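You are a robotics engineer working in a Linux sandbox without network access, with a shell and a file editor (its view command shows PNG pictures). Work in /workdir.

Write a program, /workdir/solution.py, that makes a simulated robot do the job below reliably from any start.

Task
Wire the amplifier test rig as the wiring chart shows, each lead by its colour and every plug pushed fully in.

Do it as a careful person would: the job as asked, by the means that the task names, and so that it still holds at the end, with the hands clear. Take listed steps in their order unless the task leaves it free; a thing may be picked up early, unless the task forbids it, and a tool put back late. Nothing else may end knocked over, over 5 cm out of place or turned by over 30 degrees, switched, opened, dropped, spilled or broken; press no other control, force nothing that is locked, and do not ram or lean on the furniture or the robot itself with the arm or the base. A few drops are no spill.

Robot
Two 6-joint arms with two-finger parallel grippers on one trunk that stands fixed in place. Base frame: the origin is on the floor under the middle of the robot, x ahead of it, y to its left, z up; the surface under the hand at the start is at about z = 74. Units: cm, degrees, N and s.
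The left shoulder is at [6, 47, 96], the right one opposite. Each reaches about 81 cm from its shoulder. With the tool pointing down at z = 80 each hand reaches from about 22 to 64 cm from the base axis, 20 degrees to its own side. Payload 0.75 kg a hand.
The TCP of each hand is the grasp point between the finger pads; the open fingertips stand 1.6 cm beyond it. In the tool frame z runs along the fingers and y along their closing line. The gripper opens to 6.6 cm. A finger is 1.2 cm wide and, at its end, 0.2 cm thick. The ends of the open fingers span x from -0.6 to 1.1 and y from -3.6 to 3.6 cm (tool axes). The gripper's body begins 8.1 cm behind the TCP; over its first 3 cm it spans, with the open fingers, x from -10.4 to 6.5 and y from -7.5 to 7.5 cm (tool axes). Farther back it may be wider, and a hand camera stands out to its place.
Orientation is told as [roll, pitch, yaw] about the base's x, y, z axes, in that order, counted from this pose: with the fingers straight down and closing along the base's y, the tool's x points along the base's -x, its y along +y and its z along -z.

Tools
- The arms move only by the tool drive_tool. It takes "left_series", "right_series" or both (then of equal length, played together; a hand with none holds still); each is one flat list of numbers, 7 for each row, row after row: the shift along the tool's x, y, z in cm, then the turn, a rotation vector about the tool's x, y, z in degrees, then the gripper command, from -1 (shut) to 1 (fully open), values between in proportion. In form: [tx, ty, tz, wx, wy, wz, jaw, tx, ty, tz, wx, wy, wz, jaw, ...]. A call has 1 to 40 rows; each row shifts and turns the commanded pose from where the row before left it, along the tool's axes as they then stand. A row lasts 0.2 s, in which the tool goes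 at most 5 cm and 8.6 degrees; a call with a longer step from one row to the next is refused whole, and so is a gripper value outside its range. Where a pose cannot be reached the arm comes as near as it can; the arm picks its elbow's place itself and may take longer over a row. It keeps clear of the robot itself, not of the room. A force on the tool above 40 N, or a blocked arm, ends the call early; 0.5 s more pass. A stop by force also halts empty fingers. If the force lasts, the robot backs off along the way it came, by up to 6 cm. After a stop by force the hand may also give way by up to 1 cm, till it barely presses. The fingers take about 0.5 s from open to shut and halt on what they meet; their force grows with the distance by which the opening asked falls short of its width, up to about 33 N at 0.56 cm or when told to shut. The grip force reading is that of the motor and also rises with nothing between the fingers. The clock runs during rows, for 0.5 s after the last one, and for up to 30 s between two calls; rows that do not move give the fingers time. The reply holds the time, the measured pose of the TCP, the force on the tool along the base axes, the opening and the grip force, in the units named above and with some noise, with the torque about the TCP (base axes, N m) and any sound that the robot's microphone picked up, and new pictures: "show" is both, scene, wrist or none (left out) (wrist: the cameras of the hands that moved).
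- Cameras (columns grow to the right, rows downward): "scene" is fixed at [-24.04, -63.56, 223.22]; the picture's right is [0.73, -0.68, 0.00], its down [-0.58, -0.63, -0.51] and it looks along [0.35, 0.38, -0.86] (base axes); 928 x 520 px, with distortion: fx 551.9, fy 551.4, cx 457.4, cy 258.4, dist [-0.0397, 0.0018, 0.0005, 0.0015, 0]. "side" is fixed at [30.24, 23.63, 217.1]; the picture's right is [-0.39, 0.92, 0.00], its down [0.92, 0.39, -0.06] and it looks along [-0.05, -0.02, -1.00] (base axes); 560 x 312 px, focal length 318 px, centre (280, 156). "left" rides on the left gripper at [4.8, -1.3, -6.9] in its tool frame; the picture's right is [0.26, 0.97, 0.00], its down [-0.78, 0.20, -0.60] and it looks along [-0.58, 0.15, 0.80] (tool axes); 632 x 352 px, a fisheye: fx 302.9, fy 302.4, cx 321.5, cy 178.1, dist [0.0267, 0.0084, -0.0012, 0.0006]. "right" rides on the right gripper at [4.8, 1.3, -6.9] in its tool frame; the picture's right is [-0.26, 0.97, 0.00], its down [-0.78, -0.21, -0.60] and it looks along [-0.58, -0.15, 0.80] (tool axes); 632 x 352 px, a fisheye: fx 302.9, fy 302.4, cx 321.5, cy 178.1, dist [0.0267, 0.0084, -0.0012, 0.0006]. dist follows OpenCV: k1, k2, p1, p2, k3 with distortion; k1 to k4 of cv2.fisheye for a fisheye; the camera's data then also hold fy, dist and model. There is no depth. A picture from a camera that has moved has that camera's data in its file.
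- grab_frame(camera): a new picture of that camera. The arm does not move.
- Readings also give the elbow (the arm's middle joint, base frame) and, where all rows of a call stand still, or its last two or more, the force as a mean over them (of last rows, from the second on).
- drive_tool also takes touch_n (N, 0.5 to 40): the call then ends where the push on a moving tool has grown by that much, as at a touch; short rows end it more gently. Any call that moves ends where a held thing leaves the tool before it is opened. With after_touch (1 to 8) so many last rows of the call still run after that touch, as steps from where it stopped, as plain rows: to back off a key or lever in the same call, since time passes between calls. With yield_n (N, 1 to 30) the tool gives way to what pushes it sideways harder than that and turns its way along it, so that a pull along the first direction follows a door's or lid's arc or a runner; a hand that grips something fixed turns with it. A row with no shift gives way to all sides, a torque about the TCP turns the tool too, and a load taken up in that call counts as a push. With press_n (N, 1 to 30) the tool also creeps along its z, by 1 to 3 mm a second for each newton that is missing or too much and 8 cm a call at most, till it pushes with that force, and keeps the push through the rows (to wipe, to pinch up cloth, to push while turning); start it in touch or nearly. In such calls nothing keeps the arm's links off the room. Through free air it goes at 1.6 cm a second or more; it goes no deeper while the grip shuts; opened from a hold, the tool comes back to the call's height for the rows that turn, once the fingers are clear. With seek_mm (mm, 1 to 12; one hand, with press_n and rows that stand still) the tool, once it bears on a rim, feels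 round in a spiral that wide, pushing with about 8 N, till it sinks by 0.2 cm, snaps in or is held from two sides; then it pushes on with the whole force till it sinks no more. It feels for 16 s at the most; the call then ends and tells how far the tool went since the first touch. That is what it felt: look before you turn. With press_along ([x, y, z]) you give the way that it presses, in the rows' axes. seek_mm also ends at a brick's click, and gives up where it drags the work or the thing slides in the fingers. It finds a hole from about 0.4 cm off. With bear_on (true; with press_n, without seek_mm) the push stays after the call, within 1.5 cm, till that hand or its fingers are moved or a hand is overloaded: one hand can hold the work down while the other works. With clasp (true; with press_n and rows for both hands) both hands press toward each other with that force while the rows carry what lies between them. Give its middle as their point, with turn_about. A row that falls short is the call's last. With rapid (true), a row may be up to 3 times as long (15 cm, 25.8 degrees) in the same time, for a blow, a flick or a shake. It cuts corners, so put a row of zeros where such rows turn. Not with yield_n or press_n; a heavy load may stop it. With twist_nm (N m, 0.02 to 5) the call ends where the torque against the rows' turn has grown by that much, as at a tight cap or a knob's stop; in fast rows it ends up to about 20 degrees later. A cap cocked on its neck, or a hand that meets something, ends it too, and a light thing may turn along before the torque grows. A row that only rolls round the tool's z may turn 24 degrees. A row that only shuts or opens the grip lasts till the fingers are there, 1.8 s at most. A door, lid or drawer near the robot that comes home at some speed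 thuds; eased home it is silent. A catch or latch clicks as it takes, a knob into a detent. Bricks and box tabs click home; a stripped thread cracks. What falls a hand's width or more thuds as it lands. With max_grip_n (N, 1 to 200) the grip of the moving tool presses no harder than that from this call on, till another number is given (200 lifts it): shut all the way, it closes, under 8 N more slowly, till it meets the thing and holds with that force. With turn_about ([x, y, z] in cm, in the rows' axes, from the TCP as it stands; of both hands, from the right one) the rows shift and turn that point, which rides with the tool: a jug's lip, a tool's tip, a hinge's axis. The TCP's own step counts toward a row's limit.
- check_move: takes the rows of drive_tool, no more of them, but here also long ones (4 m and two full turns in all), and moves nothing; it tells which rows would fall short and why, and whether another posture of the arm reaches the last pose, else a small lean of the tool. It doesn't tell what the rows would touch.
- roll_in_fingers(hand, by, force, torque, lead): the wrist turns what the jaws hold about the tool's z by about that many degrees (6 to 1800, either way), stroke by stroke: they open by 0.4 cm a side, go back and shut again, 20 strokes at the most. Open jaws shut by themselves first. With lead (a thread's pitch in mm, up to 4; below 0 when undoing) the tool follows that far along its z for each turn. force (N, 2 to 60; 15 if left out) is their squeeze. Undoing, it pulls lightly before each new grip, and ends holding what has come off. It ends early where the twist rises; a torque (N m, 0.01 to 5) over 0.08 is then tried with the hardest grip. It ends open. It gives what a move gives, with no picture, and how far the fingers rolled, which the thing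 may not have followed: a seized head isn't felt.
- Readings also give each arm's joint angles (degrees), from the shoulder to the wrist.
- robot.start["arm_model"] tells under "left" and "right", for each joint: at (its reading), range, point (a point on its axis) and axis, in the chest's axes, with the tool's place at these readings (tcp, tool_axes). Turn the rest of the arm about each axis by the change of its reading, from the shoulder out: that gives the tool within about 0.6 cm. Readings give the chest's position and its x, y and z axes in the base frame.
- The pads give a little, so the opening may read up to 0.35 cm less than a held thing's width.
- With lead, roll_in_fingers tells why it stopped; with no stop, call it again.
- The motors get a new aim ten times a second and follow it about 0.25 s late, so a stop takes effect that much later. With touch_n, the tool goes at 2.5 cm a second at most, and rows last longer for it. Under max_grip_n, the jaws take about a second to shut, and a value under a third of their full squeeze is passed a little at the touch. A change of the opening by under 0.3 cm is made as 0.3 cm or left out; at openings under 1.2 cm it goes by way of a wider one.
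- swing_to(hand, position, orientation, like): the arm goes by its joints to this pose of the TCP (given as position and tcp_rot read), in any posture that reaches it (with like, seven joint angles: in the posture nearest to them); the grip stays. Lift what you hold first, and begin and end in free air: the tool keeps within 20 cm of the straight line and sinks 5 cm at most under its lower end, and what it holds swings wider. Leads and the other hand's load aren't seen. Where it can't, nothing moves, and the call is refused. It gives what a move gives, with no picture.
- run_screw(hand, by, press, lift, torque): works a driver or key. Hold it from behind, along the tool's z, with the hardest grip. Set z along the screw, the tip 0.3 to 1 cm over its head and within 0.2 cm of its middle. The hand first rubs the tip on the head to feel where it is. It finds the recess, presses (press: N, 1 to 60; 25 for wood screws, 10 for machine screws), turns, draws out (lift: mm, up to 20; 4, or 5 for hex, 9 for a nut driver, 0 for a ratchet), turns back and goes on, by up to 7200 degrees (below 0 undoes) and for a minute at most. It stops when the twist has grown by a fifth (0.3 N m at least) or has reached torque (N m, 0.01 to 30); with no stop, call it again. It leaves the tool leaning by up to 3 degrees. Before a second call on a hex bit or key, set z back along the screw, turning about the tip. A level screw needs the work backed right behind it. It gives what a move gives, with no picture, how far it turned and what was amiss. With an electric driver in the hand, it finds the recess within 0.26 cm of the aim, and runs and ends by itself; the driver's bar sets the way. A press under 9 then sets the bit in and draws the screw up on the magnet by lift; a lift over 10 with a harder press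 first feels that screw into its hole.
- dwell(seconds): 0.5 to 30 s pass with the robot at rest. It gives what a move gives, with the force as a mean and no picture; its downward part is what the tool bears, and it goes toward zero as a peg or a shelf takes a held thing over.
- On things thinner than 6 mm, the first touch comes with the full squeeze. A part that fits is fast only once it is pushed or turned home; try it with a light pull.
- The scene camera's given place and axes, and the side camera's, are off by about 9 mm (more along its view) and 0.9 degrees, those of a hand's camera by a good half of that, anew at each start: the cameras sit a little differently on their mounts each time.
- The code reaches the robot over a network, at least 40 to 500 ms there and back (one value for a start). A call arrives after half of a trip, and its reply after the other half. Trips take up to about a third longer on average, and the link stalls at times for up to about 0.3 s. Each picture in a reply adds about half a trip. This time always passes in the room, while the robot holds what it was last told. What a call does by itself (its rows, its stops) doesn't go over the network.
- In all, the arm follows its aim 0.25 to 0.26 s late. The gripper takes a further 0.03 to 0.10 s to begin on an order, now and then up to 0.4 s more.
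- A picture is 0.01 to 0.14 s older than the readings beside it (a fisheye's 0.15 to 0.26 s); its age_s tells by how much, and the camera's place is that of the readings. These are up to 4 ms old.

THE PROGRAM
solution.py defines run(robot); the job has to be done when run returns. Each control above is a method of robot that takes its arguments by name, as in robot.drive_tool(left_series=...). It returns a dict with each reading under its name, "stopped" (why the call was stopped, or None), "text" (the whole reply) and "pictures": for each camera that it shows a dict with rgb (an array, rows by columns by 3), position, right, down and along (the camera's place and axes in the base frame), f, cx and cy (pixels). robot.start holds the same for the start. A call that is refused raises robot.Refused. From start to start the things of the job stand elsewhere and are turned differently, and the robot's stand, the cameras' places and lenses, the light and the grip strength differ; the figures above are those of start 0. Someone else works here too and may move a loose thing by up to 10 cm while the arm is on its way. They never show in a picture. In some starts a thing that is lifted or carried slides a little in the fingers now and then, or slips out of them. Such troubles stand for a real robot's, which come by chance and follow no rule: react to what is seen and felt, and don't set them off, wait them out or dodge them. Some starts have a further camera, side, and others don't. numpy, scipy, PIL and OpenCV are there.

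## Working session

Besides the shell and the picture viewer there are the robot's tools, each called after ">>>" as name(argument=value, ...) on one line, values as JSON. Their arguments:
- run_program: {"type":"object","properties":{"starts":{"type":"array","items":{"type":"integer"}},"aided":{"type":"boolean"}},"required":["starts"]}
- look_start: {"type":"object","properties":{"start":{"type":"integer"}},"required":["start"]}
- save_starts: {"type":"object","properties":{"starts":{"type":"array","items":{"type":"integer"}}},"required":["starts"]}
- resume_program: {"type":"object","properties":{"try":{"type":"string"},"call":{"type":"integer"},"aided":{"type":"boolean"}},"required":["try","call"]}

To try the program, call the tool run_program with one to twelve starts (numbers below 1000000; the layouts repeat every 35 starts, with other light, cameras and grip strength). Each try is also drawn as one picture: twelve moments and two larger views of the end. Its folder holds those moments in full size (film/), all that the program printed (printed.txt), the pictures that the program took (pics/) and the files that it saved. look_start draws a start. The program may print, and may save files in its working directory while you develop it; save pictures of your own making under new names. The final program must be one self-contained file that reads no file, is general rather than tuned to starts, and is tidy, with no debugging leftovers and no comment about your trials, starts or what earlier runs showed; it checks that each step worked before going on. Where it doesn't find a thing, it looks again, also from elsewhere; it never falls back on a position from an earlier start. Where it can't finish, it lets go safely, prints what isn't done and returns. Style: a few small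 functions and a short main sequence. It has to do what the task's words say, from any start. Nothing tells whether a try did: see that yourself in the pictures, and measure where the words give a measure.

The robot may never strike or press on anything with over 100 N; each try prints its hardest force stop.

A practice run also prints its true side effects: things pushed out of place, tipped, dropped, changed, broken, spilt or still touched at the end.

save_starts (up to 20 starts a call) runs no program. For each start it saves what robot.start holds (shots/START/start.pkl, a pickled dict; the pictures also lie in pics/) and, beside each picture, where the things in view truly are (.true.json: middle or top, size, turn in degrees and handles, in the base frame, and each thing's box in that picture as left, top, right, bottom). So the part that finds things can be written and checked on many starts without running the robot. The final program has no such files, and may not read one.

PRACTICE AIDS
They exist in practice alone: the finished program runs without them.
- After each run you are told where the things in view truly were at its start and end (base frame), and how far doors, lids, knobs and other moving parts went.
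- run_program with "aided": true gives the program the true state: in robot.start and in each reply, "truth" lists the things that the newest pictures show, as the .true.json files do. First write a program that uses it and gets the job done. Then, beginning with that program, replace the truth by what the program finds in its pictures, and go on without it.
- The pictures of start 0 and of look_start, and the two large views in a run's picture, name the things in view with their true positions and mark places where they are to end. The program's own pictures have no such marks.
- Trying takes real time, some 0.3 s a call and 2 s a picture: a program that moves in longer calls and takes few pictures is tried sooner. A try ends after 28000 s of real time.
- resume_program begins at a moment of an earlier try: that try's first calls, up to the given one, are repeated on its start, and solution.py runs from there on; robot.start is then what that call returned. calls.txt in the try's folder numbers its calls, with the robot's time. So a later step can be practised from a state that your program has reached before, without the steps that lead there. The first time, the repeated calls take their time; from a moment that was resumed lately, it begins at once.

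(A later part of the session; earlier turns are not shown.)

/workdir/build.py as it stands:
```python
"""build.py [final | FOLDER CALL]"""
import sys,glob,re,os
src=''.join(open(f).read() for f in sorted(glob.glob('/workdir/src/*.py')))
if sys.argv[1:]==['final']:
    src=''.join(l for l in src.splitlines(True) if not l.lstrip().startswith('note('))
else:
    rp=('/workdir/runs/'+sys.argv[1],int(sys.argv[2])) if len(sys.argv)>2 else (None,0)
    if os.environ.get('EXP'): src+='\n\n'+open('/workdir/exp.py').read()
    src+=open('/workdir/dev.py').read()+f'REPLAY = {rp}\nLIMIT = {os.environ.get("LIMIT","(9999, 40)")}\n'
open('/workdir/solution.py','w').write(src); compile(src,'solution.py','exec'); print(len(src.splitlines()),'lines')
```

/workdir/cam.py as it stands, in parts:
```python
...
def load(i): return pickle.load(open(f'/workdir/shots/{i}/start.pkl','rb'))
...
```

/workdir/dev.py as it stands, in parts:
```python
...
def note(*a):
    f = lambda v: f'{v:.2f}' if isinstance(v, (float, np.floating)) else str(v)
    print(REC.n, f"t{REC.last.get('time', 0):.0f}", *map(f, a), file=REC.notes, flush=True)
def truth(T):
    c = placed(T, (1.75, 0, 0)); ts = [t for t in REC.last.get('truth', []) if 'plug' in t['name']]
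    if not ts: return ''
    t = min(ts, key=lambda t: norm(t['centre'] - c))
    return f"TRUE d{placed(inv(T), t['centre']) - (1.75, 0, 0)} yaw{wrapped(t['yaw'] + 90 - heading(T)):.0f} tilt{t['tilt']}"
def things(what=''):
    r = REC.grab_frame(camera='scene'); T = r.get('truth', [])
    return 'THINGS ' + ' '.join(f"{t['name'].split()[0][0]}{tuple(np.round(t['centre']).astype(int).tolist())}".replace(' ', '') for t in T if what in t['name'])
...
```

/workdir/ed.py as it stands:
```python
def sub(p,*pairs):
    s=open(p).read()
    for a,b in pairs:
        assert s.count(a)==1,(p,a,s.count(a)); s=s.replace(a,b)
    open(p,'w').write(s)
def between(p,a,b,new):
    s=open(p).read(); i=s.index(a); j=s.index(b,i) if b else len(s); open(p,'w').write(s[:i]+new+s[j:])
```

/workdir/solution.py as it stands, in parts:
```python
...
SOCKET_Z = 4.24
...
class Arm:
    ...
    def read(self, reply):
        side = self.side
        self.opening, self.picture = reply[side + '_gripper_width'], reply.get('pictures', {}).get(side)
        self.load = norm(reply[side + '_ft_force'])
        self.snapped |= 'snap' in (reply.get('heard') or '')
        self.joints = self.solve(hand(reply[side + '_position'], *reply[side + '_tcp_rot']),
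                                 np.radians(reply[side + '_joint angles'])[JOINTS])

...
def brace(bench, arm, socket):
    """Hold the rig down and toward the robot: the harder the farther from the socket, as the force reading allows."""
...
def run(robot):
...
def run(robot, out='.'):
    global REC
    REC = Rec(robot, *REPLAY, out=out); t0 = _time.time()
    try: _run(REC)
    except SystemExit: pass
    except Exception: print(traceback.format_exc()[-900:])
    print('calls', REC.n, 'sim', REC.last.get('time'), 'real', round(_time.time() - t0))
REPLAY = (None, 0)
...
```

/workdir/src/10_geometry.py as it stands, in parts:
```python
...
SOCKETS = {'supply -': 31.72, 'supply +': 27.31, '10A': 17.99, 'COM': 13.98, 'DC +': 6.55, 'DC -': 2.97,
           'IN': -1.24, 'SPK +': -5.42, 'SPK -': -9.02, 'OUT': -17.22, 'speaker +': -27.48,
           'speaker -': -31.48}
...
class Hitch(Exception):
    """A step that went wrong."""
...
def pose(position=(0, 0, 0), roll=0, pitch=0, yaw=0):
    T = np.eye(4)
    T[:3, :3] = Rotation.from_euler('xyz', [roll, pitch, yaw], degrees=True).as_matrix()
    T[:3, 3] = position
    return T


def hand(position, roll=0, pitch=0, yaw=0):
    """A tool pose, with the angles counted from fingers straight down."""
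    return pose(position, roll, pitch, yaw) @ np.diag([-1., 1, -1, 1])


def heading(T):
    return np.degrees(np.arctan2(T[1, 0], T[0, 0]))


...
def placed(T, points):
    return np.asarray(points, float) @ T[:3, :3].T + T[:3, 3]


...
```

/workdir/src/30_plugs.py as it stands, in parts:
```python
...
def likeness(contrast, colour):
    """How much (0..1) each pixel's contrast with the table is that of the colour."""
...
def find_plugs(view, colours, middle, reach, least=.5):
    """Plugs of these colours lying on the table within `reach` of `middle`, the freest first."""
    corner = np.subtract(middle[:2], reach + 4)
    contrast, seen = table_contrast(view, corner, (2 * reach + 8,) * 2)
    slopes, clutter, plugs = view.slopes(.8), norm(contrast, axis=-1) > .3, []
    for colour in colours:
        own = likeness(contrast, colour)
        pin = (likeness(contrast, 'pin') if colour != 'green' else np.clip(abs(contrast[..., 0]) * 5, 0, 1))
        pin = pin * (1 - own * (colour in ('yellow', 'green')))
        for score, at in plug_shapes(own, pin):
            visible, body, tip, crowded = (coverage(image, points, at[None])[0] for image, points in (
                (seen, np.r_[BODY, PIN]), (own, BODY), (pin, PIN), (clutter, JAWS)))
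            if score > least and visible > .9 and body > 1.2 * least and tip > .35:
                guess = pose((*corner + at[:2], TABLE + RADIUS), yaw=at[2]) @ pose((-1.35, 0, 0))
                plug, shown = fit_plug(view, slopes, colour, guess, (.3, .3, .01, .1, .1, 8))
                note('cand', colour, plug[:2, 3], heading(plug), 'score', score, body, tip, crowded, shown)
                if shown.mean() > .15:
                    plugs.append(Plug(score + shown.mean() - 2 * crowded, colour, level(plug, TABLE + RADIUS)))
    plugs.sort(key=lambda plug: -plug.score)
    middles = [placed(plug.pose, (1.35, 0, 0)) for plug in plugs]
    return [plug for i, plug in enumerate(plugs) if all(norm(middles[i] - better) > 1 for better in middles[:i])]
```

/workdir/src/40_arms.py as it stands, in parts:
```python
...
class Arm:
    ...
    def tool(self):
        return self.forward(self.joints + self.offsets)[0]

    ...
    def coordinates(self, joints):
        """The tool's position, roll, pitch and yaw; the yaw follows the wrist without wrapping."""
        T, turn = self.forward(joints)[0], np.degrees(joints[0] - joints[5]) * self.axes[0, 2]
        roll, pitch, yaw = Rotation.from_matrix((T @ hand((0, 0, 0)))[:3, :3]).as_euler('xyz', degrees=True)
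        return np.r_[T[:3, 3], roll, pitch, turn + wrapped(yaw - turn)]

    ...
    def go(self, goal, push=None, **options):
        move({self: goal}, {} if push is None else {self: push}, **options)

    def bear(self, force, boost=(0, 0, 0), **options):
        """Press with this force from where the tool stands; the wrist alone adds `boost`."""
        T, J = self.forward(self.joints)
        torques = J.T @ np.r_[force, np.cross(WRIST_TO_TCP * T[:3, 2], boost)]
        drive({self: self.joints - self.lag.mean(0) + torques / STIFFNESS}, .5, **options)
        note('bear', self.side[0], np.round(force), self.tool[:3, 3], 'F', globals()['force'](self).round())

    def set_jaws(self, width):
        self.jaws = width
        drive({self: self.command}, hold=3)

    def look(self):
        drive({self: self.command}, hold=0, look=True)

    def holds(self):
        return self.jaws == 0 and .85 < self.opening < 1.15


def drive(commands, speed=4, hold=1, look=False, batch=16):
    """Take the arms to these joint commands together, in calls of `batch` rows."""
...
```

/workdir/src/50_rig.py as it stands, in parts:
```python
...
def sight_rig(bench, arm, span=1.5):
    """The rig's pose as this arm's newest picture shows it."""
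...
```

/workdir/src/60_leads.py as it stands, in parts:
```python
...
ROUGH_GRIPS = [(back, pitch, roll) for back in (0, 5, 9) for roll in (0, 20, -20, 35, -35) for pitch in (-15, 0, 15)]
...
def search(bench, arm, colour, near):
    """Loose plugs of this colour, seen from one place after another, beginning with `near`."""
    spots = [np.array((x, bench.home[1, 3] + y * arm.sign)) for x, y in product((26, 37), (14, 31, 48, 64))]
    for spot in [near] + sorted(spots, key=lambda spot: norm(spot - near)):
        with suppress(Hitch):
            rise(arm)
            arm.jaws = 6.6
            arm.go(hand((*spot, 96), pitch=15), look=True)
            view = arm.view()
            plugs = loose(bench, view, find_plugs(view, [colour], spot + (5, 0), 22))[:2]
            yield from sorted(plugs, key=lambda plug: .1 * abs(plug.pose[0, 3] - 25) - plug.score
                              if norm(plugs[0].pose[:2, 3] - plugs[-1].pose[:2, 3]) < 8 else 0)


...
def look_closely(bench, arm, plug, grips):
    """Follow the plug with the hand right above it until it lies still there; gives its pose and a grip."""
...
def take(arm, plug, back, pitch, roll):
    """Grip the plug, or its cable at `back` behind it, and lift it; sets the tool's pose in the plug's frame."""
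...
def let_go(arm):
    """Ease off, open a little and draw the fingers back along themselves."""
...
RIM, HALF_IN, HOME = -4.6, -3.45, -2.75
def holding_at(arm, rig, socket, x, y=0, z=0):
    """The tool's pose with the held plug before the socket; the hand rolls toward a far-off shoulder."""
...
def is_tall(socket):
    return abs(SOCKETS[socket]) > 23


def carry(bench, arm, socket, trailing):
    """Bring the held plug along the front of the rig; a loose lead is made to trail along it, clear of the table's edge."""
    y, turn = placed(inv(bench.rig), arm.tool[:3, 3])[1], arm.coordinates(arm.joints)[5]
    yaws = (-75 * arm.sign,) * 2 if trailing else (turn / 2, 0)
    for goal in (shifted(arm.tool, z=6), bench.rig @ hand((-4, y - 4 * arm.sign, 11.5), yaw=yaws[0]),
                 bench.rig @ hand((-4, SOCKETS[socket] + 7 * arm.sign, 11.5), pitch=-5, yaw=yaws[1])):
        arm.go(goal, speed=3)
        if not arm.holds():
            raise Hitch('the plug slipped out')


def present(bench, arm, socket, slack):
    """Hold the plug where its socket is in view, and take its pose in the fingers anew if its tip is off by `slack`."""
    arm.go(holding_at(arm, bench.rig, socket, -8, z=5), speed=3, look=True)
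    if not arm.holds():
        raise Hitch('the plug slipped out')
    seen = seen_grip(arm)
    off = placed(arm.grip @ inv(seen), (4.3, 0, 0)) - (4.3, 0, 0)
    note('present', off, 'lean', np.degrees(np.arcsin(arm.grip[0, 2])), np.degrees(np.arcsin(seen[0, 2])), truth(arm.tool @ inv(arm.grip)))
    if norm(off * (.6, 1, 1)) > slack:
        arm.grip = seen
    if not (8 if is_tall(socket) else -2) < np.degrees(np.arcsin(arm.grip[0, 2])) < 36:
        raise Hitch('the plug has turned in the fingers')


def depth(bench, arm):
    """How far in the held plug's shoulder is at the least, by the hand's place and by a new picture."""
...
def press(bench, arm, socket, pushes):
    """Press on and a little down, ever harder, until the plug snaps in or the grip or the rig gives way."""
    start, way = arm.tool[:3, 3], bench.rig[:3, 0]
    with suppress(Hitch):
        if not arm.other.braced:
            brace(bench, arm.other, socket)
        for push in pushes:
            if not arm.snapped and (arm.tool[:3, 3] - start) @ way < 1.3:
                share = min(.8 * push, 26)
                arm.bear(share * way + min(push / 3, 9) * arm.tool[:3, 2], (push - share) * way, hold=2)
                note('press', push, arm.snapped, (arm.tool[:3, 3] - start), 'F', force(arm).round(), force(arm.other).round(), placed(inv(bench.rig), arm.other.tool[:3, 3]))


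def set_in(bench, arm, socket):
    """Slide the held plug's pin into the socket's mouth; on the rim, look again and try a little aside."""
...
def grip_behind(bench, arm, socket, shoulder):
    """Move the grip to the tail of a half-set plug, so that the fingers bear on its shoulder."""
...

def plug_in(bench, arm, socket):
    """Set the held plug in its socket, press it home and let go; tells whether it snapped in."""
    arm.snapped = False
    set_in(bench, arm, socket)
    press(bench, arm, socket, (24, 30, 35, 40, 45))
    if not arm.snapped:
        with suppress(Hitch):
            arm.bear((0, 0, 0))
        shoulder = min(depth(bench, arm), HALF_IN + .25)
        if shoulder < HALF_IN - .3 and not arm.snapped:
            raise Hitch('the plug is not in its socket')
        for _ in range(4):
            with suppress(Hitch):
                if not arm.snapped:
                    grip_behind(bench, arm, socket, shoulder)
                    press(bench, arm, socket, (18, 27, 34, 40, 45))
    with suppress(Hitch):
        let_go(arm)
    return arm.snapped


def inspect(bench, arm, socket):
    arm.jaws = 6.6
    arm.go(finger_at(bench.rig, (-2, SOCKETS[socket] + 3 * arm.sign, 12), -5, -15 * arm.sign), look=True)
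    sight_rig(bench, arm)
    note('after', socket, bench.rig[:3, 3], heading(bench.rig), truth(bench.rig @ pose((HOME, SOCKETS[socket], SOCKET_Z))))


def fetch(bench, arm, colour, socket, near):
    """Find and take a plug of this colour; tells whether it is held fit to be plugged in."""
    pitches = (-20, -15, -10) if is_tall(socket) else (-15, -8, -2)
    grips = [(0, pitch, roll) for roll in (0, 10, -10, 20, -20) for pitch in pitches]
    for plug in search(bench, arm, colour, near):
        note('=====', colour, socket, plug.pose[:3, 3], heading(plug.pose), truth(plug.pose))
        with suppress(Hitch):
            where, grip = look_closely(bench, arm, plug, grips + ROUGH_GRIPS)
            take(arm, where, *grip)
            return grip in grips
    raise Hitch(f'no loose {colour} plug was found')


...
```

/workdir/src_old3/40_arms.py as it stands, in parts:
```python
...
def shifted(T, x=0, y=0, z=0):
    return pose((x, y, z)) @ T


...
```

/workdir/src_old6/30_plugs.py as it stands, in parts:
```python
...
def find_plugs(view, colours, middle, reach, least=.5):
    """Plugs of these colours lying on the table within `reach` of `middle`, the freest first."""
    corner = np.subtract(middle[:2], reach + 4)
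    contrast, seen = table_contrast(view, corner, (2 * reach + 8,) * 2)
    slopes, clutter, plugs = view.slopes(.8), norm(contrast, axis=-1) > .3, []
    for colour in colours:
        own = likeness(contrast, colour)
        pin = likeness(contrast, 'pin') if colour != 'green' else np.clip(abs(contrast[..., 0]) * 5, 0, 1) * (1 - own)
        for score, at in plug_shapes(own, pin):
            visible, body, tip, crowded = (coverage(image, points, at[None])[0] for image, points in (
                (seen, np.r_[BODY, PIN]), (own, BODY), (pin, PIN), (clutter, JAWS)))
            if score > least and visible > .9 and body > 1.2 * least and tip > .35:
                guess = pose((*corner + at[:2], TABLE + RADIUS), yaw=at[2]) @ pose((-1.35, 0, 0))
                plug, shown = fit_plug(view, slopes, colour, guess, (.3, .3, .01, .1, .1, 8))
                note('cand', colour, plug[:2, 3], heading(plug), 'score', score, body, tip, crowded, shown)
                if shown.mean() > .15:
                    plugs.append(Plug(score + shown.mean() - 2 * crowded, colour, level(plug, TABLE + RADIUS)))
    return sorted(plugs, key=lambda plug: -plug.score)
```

```bash
cd /workdir && python - <<'E'
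import pickle,numpy as np
np.set_printoptions(suppress=True,linewidth=200)
R=pickle.load(open('/workdir/w5.pkl','rb'))
for c in ['yellow','red','black','green','blue','white']:
  S=np.array([r[4:] for r in R if r[3]==c]); ok=S[:,1]<2.6
  print(c,'real',np.sort(S[ok,0])[:12].round(1),'other',np.sort(S[~ok,0])[::-1][:14].round(1))
for r in R:
  if r[5]>2.6 and r[4]>.3 and r[3]!='white': print(r[:4],np.round(r[4:],1))
print([ (r[0][4:],r[1],round(r[4],1),round(r[8]),round(r[9])) for r in R if r[3]=='white' and r[4]<1.1])
E
```

```text
yellow real [-0.3 -0.1  0.2  0.3  0.3  0.4  0.5  0.6  0.6  0.7  0.7  0.9] other []
red real [0.3 0.6 0.7 0.8 0.8 0.9 0.9 0.9 1.  1.  1.  1. ] other []
black real [0.1 0.3 0.3 0.4 0.4 0.4 0.4 0.5 0.5 0.5 0.5 0.5] other [1.  0.9 0.9 0.9 0.7 0.6 0.6 0.6 0.5 0.5 0.4 0.4 0.4 0.4]
green real [0.1 0.3 0.6 0.6 0.7 0.7 0.7 1.1 1.1 1.1 1.2 1.2] other [ 0.1 -0.4]
blue real [0.4 0.5 0.6 0.7 0.8 0.8 0.9 1.  1.  1.1 1.1 1.1] other []
white real [0.6 0.7 0.7 0.8 0.9 1.  1.  1.2 1.4 1.4 1.4 1.4] other [1.5 1.5 1.5 1.5 1.5 1.4 1.4 1.4 1.4 1.4 1.3 1.3 1.3 1.3]
('040_start13', 60, 22, 'black') [  0.5  17.6 -90.5  78.3  20.8  10.1  90.5]
('040_start33', 106, 22, 'black') [  0.4   8.  -98.2  78.3  39.3  45.3  98.2]
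('040_start4', 120, 22, 'black') [   0.4    8.9 -138.1   75.1   40.1   21.7  101.1]
('041_start10', 59, 22, 'black') [  0.3  13.9 -20.9  74.6  40.2  35.3  98.9]
('041_start13', 27, 22, 'black') [   0.4    4.4 -170.5   74.6   47.9   52.7   81.5]
('041_start34', 76, 22, 'black') [  0.9  17.7 147.5  74.6  37.7  34.8 100.5]
('041_start34', 76, 22, 'black') [  0.4  19.1 148.7  74.6  37.7  33.4  99.3]
('041_start34', 78, 22, 'black') [  0.7  18.3 147.2  74.6  37.7  34.3 100.8]
('041_start34', 78, 22, 'black') [  0.5  18.2 -99.   78.3  37.7  32.4  99. ]
('041_start34', 80, 22, 'black') [  0.9  12.7  99.4  78.3  37.6  30.1 -99.4]
('041_start34', 80, 22, 'black') [  0.9  14.   99.6  78.3  37.6  31.5 -99.6]
('041_start34', 80, 22, 'black') [  0.6  17.6  99.6  78.3  37.6  35.2 -99.6]
('041_start8', 77, 22, 'black') [  0.6  19.4  -4.6  74.6  37.5  35.4 101.6]
('036_start7', 133, 22, 'black') [  0.6  22.1 170.7  74.6  37.1  21.9  99.3]
('036_start7', 133, 22, 'black') [  0.4  20.7 170.1  74.6  37.1  23.5  99.9]
('036_start7', 135, 22, 'black') [  1.   28.6   9.5  74.6  36.9  18.4 -99.5]
[('start2', 24, np.float64(0.8), 37, -57), ('start2', 24, np.float64(0.6), 40, -56), ('start2', 26, np.float64(1.1), 37, -57), ('start2', 90, np.float64(0.7), 35, -47), ('start2', 92, np.float64(1.0), 35, -47), ('start34', 28, np.float64(1.0), 31, -63), ('start6', 24, np.float64(1.0), 41, -60), ('start6', 24, np.float64(0.8), 37, -61), ('start6', 92, np.float64(0.9), 30, -37), ('start8', 24, np.float64(1.0), 41, -65), ('start8', 66, np.float64(0.9), 32, -45), ('start10', 137, np.float64(1.0), 46, -62), ('start10', 137, np.float64(0.7), 42, -62), ('start11', 100, np.float64(1.0), 37, -62), ('start13', 118, np.float64(0.9), 40, -66), ('start3', 100, np.float64(0.9), 44, -70), ('start4', 104, np.float64(0.9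), 40, -60), ('start4', 104, np.float64(0.7), 44, -59), ('start5', 114, np.float64(1.1), 42, -67), ('start5', 114, np.float64(0.8), 46, -67), ('start6', 112, np.float64(1.0), 41, -60), ('start6', 112, np.float64(0.8), 37, -61), ('start6', 184, np.float64(0.7), 41, -61), ('start6', 184, np.float64(0.6), 37, -61), ('start6', 248, np.float64(0.7), 41, -60), ('start6', 248, np.float64(0.7), 37, -61), ('start8', 157, np.float64(1.1), 41, -65), ('start8', 321, np.float64(0.8), 37, -65), ('start8', 321, np.float64(0.7), 41, -65), ('start33', 270, np.float64(0.7), 45, -52), ('start33', 270, np.float64(0.6), 41, -52), ('start33', 444, np.float64(1.1), 37, -41), ('start33', 491, np.float64(0.3), 30, -16), ('start33', 494, np.float64(0.9), 30, -16), ('start33', 494, np.float64(0.7), 31, -15), ('start33', 550, np.float64(0.8), 32, -16), ('start33', 553, np.float64(0.9), 32, -16), ('start33', 563, np.float64(-0.4), 37, -20)]
```

```bash
cd /workdir && cat > /tmp/e.py <<'E'
import sys; sys.path.insert(0,'/workdir')
from ed import *
sub('src/30_plugs.py',("""        pin = (likeness(contrast, 'pin') if colour != 'green' else np.clip(abs(contrast[..., 0]) * 5, 0, 1))
        pin = pin * (1 - own * (colour in ('yellow', 'green')))
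""","""        pin = likeness(contrast, 'pin') if colour != 'green' else np.clip(abs(contrast[..., 0]) * 5, 0, 1)
        pin = pin * (1 - own) if colour in ('yellow', 'green') else pin
"""))
sub('src/40_arms.py',("""        self.jaws = width
        drive({self: self.command}, hold=3)
""","""        self.jaws = width
        try:
            drive({self: self.command}, hold=3)
        except Hitch:
            drive({self: self.command}, hold=3)
"""))
p='src/60_leads.py'
sub(p,("""    \"\"\"Loose plugs of this colour, seen from one place after another, beginning with `near`.\"\"\"""",
"""    \"\"\"The loose plugs of this colour as seen from one place after another, beginning with `near`.\"\"\""""),
("""            yield from sorted(plugs, key=lambda plug: .1 * abs(plug.pose[0, 3] - 25) - plug.score
                              if norm(plugs[0].pose[:2, 3] - plugs[-1].pose[:2, 3]) < 8 else 0)
""","""            yield sorted(plugs, key=lambda plug: .15 * abs(plug.pose[0, 3] - 24) - plug.score
                         if norm(plugs[0].pose[:2, 3] - plugs[-1].pose[:2, 3]) < 8 else 0)
"""),
("""    for plug in search(bench, arm, colour, near):
        note('=====', colour, socket, plug.pose[:3, 3], heading(plug.pose), truth(plug.pose))
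        with suppress(Hitch):
            where, grip = look_closely(bench, arm, plug, grips + ROUGH_GRIPS)
            take(arm, where, *grip)
            return grip in grips
""","""    for plugs in search(bench, arm, colour, near):
        for choice, plug in product((grips, grips + ROUGH_GRIPS), plugs):
            note('=====', colour, socket, len(choice), plug.pose[:3, 3], heading(plug.pose), truth(plug.pose))
            with suppress(Hitch):
                where, grip = look_closely(bench, arm, plug, choice)
                take(arm, where, *grip)
                return grip in grips
"""))
between(p,'def carry(','def present(','''def carry(bench, arm, socket, trailing):
    """Bring the held plug along the front of the rig. A loose lead is made to trail along it, clear of the
    table's edge; one for the rig's middle is lifted right up first and laid out where its other plug is in reach."""
    def before_rig(x, y, z, pitch, yaw):
        return bench.rig @ hand((x, y, z), pitch=pitch, yaw=yaw)

    y, turn = placed(inv(bench.rig), arm.tool[:3, 3])[1], arm.coordinates(arm.joints)[5]
    yaws = (-75 * arm.sign,) * 2 if trailing else (turn / 2, 0)
    way = [before_rig(-4, y - 4 * arm.sign, 11.5, 0, yaws[0])]
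    if trailing and not is_tall(socket):
        way = [before_rig(-8, y, 42, 0, yaws[0]), before_rig(-7, SOCKETS[socket] + 29 * arm.sign, 42, 0, yaws[0])]
    for goal in (shifted(arm.tool, z=6), *way, before_rig(-4, SOCKETS[socket] + 7 * arm.sign, 11.5, -5, yaws[1])):
        arm.go(goal, speed=3)
        if not arm.holds():
            raise Hitch('the plug slipped out')


''')
between(p,'def plug_in(','def inspect(','''def grip_again(bench, arm, socket, shoulder):
    """Move the grip back to the body of a half-set plug, which also shows whether it is still there."""
    arm.bear((0, 0, 0), look=True)
    rig = sight_rig(bench, arm)
    arm.set_jaws(2.6)
    for back, up in ((1.6, 1.2), (.7, .5), (0, 0)):
        arm.go(holding_at(arm, rig, socket, shoulder - back, z=up), speed=.5)
    arm.set_jaws(0)
    note('again', arm.opening)


def plug_in(bench, arm, socket):
    """Set the held plug in its socket, press it home and let go; tells whether it snapped in."""
    arm.snapped = False
    set_in(bench, arm, socket)
    for _ in range(4):
        press(bench, arm, socket, (24, 30, 35, 40, 45))
        if arm.snapped:
            break
        with suppress(Hitch):
            arm.bear((0, 0, 0))
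        shoulder = min(depth(bench, arm), HALF_IN + .25)
        if (shoulder < HALF_IN - .3 or not arm.holds()) and not arm.snapped:
            raise Hitch('the plug is not in its socket')
        with suppress(Hitch):
            if not arm.snapped:
                grip_behind(bench, arm, socket, shoulder)
                press(bench, arm, socket, (18, 27, 34, 40, 45))
        with suppress(Hitch):
            if not arm.snapped:
                grip_again(bench, arm, socket, shoulder)
    with suppress(Hitch):
        let_go(arm)
    return arm.snapped


''')
sub(p,("""        for push in pushes:
            if not arm.snapped and (arm.tool[:3, 3] - start) @ way < 1.3:""","""        for push in pushes:
            if not arm.snapped and (arm.tool[:3, 3] - start) @ way < 1.3:"""))
E
python /tmp/e.py; cat > exp.py <<'E'
_carry = carry
def carry(bench, arm, socket, trailing):
    _carry(bench, arm, socket, trailing)
    if trailing: note('carried', things('plug'))
E
sed -n '/^def press/,/^def set_in/p' src/60_leads.py; grep -c "behind" runs/041_start*/notes.txt; grep -h "behind" runs/04[01]_start*/notes.txt | head -30
```

```text
def press(bench, arm, socket, pushes):
    """Press on and a little down, ever harder, until the plug snaps in or the grip or the rig gives way."""
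    start, way = arm.tool[:3, 3], bench.rig[:3, 0]
    with suppress(Hitch):
        if not arm.other.braced:
            brace(bench, arm.other, socket)
        for push in pushes:
            if not arm.snapped and (arm.tool[:3, 3] - start) @ way < 1.3:
                share = min(.8 * push, 26)
                arm.bear(share * way + min(push / 3, 9) * arm.tool[:3, 2], (push - share) * way, hold=2)
                note('press', push, arm.snapped, (arm.tool[:3, 3] - start), 'F', force(arm).round(), force(arm.other).round(), placed(inv(bench.rig), arm.other.tool[:3, 3]))


def set_in(bench, arm, socket):
runs/041_start10/notes.txt:4
runs/041_start11/notes.txt:1
runs/041_start13/notes.txt:0
runs/041_start3/notes.txt:0
runs/041_start34/notes.txt:0
runs/041_start4/notes.txt:0
runs/041_start5/notes.txt:1
runs/041_start6/notes.txt:1
runs/041_start7/notes.txt:0
runs/041_start8/notes.txt:0
73 t152 behind 0.61 [-5.37  0.09  0.03] [38.8  3. ] -0.35
70 t148 behind 0.13 [-5.82 -0.13  0.06] [39.9   6.82] 0.02
73 t145 behind 0.15 [-5.83 -0.07 -0.12] [37.87  2.58] 0.61
52 t110 behind 0.19 [-5.71 -0.    0.01] [37.69 -7.94] 0.20
51 t119 behind 0.00 [-5.32  0.09  0.35] [37.84  2.67] -0.03
102 t197 behind 0.00 [-2.16 -0.14 -0.1 ] [40.45  2.77] -0.88
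109 t210 behind 0.00 [-1.83 -0.08  0.  ] [40.44  2.75] -0.83
116 t223 behind 0.00 [-1.91  0.05 -0.05] [40.45  2.71] -0.75
123 t236 behind 0.00 [-1.94  0.19 -0.09] [40.47  2.68] -0.73
197 t304 behind 0.00 [-2.01  0.18  0.16] [37.53  2.19] 0.48
99 t198 behind 0.65 [-1.99 -0.1   0.05] [39.96 -2.22] -0.41
62 t117 behind 0.48 [-1.98 -0.02 -0.07] [38.28  2.63] -0.36
```

```bash
cd /workdir && cat > /tmp/e.py <<'E'
import sys; sys.path.insert(0,'/workdir')
from ed import *
p='src/60_leads.py'
between(p,'def grip_behind(','def inspect(','''def move_grip(bench, arm, socket, shoulder, opening, way):
    """Let a half-set plug go, and grip again where this way of (back, up) from the first grip ends."""
    arm.bear((0, 0, 0), look=True)
    rig = sight_rig(bench, arm)
    arm.set_jaws(opening)
    for back, up in way:
        arm.go(holding_at(arm, rig, socket, shoulder - back, z=up), speed=.5)
    arm.set_jaws(0)
    note('behind', way[-1], arm.opening, placed(inv(rig), (arm.tool @ inv(arm.grip))[:3, 3]) - (shoulder, SOCKETS[socket], SOCKET_Z), bench.rig[:2, 3], heading(bench.rig))


def press_from_behind(bench, arm, socket):
    """Press a half-set plug by its shoulder; failing that, take its body again, which shows if it is still there."""
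    with suppress(Hitch):
        arm.bear((0, 0, 0))
    shoulder = min(depth(bench, arm), HALF_IN + .25)
    if shoulder > HALF_IN - .3 and not arm.snapped:
        with suppress(Hitch):
            move_grip(bench, arm, socket, shoulder, 1.9, ((2.7, 0), (2.3, 0), (1.95, 0)))
            brace(bench, arm.other, socket)
            press(bench, arm, socket, (18, 27, 34, 40, 45))
        if not arm.snapped:
            move_grip(bench, arm, socket, shoulder, 2.6, ((1.6, 1.2), (.7, .5), (0, 0)))
    if not (arm.snapped or shoulder > HALF_IN - .3 and arm.holds()):
        raise Hitch('the plug is not in its socket')


def plug_in(bench, arm, socket):
    """Set the held plug in its socket, press it home and let go; tells whether it snapped in."""
    arm.snapped = False
    set_in(bench, arm, socket)
    for _ in range(4):
        if not arm.snapped:
            press(bench, arm, socket, (24, 30, 35, 40, 45))
        if not arm.snapped:
            press_from_behind(bench, arm, socket)
    with suppress(Hitch):
        let_go(arm)
    return arm.snapped


''')
E
python /tmp/e.py; EXP=1 LIMIT="(1150, 16)" python build.py; python -m pyflakes solution.py 2>/dev/null | head
```

```text
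1242 lines
```

```bash
cd /workdir && cat > dry.py <<'E'
import sys,os
os.makedirs('/tmp/rp',exist_ok=True)
exec(open('/workdir/solution.py').read()); REPLAY=('/workdir/runs/'+sys.argv[1],int(sys.argv[2])); run(None,'/tmp/rp')
E
python dry.py 041_start6 45; grep -v "rigfit\|calib\|cand" /tmp/rp/notes.txt | tail -22 | cut -c1-170
```

```text
Traceback (most recent call last):
  File "<string>", line 1237, in run
  File "<string>", line 1167, in run
  File "<string>", line 1145, in connect
  File "<string>", line 1177, in carry
  File "<string>", line 1000, in carry
  File "<string>", line 558, in go
  File "<string>", line 608, in move
  File "<string>", line 595, in drive
  File "<string>", line 462, in read
KeyError: 'left_gripper_width'

calls 40 sim 81.4 real 7
24 t57 bear r [ -7.   0. -10.] [50.16  1.37 80.38] F [ 8.  0. 13.]
25 t58 bear r [-10.   0. -14.] [50.15  1.35 80.37] F [ 6. -3. 17.]
25 t58 brace 14.72 [ 0.54 -0.4  -0.13] [ 6. -3. 17.] [65. 18. 30.]
26 t60 move l [30.  60.1 95.7 -0.8 15.4 -0.1] err [-0.01 -0.25 -0.32 -0.77  0.37  0.14] w 6.57 F [-10.  -5.  -2.] lag [ 0.3 -0.1  0.8  0.1 -0.2  0.3] v 4 
26 t60 ===== yellow COM 15 [25.52 61.71 74.55] -117.67 TRUE d[-0.03 -0.25  0.05] yaw-0 tilt90
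29 t65 move l [  25.2   61.5   86.1    0.1  -16.  -117.3] err [-0.37 -0.34 -0.49 -0.89  0.39  0.35] w 4.18 F [-7. -7.  1.] lag [-0.1 -0.2  0.6 -0.  -0.1 -0. ] v 4 
30 t67 move l [  25.6   61.7   80.4   -0.   -15.4 -117.7] err [-0.02 -0.13 -0.17 -0.38  0.22 -0.06] w 4.18 F [1. 2. 5.] lag [-0.2 -0.2 -0.3 -0.3  0.3  0.2] v 4 
30 t67 close yellow (0, -15, 0) [25.23 61.66 74.55] -118.11 moved [-0.29 -0.05  0.    0.    0.   -0.43] TRUE d[-0.2  -0.01  0.05] yaw0 tilt90
31 t68 move l [  24.7   60.5   77.7   -0.3  -15.6 -117.9] err [-0.01 -0.15 -0.2  -0.43  0.53  0.16] w 2.37 F [2. 3. 6.] lag [-0.1 -0.  -0.5 -0.4  0.5  0.6] v 2 
32 t69 move l [  24.5   60.6   76.8   -0.3  -15.5 -118.1] err [-0.19 -0.1  -0.23 -0.32  0.49 -0.03] w 2.37 F [2. 0. 7.] lag [ 0.1 -0.1 -0.3 -0.4  0.3  0.4] v 0.50 
33 t70 move l [  24.8   60.7   76.5   -0.1  -14.8 -118.5] err [ 0.13  0.03  0.04  0.22  0.01 -0.38] w 2.37 F [-7. -5.  5.] lag [-0.1 -0.1  0.4 -0.3  0.3  0.2] v 0.50 
34 t72 move l [  24.9   60.8   75.7    0.3  -14.8 -118.1] err [ 0.21  0.1  -0.02  0.05 -0.33  0.03] w 1.68 F [-2. -4.  9.] lag [-0.1 -0.2  0.1  0.   0.3 -0. ] v 0.50 P
35 t73 take 1.03 table 73.99 held-plug [ 0.04 -0.02 -0.01  0.    0.    0.11] TRUE d[-0.2  -0.05  0.06] yaw0 tilt90
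36 t75 move l [  24.5   60.7   78.4   -0.8  -15.9 -117.9] err [-0.35 -0.08 -0.37 -0.49  1.28 -0.09] w 1.03 F [ -2.  -1. -10.] lag [-0.1  1.9  0.3 -0.2  0.1  0.3] v 1.50 
36 t75 lifted 1.03 TRUE d[-0.18 -0.07  0.02] yaw-1 tilt91
37 t76 move l [  24.3   60.7   84.    -1.5  -16.5 -117.9] err [-0.2   0.02 -0.34 -0.17  0.85 -0.2 ] w 1.03 F [ -1.   0. -10.] lag [-0.1  1.6  0.6 -0.  -0.4 -0.1] v 3 
38 t76 REPLAY DIFFERS
38 t78 move l [ 34.6  56.8  86.1   1.2   0.4 -75.6] err [  4.13  -3.89 -29.87   0.66  -1.06  -0.44] w 1.03 F [-10.  -2.   2.] lag [ 10.3  15.3  45.5   0.1 -60.7  10.1] v 
39 t78 REPLAY DIFFERS
39 t81 move l [ 34.1  23.4  85.2  -0.3  -4.9 -74.8] err [  2.72 -22.1  -30.82  -4.81  -1.03   0.37] w 1.03 F [-10.   8.   1.] lag [ 34.4  29.8  29.4   4.8 -61.8  32.2] v 
40 t81 REPLAY DIFFERS
40 t81 TEXT taken
```

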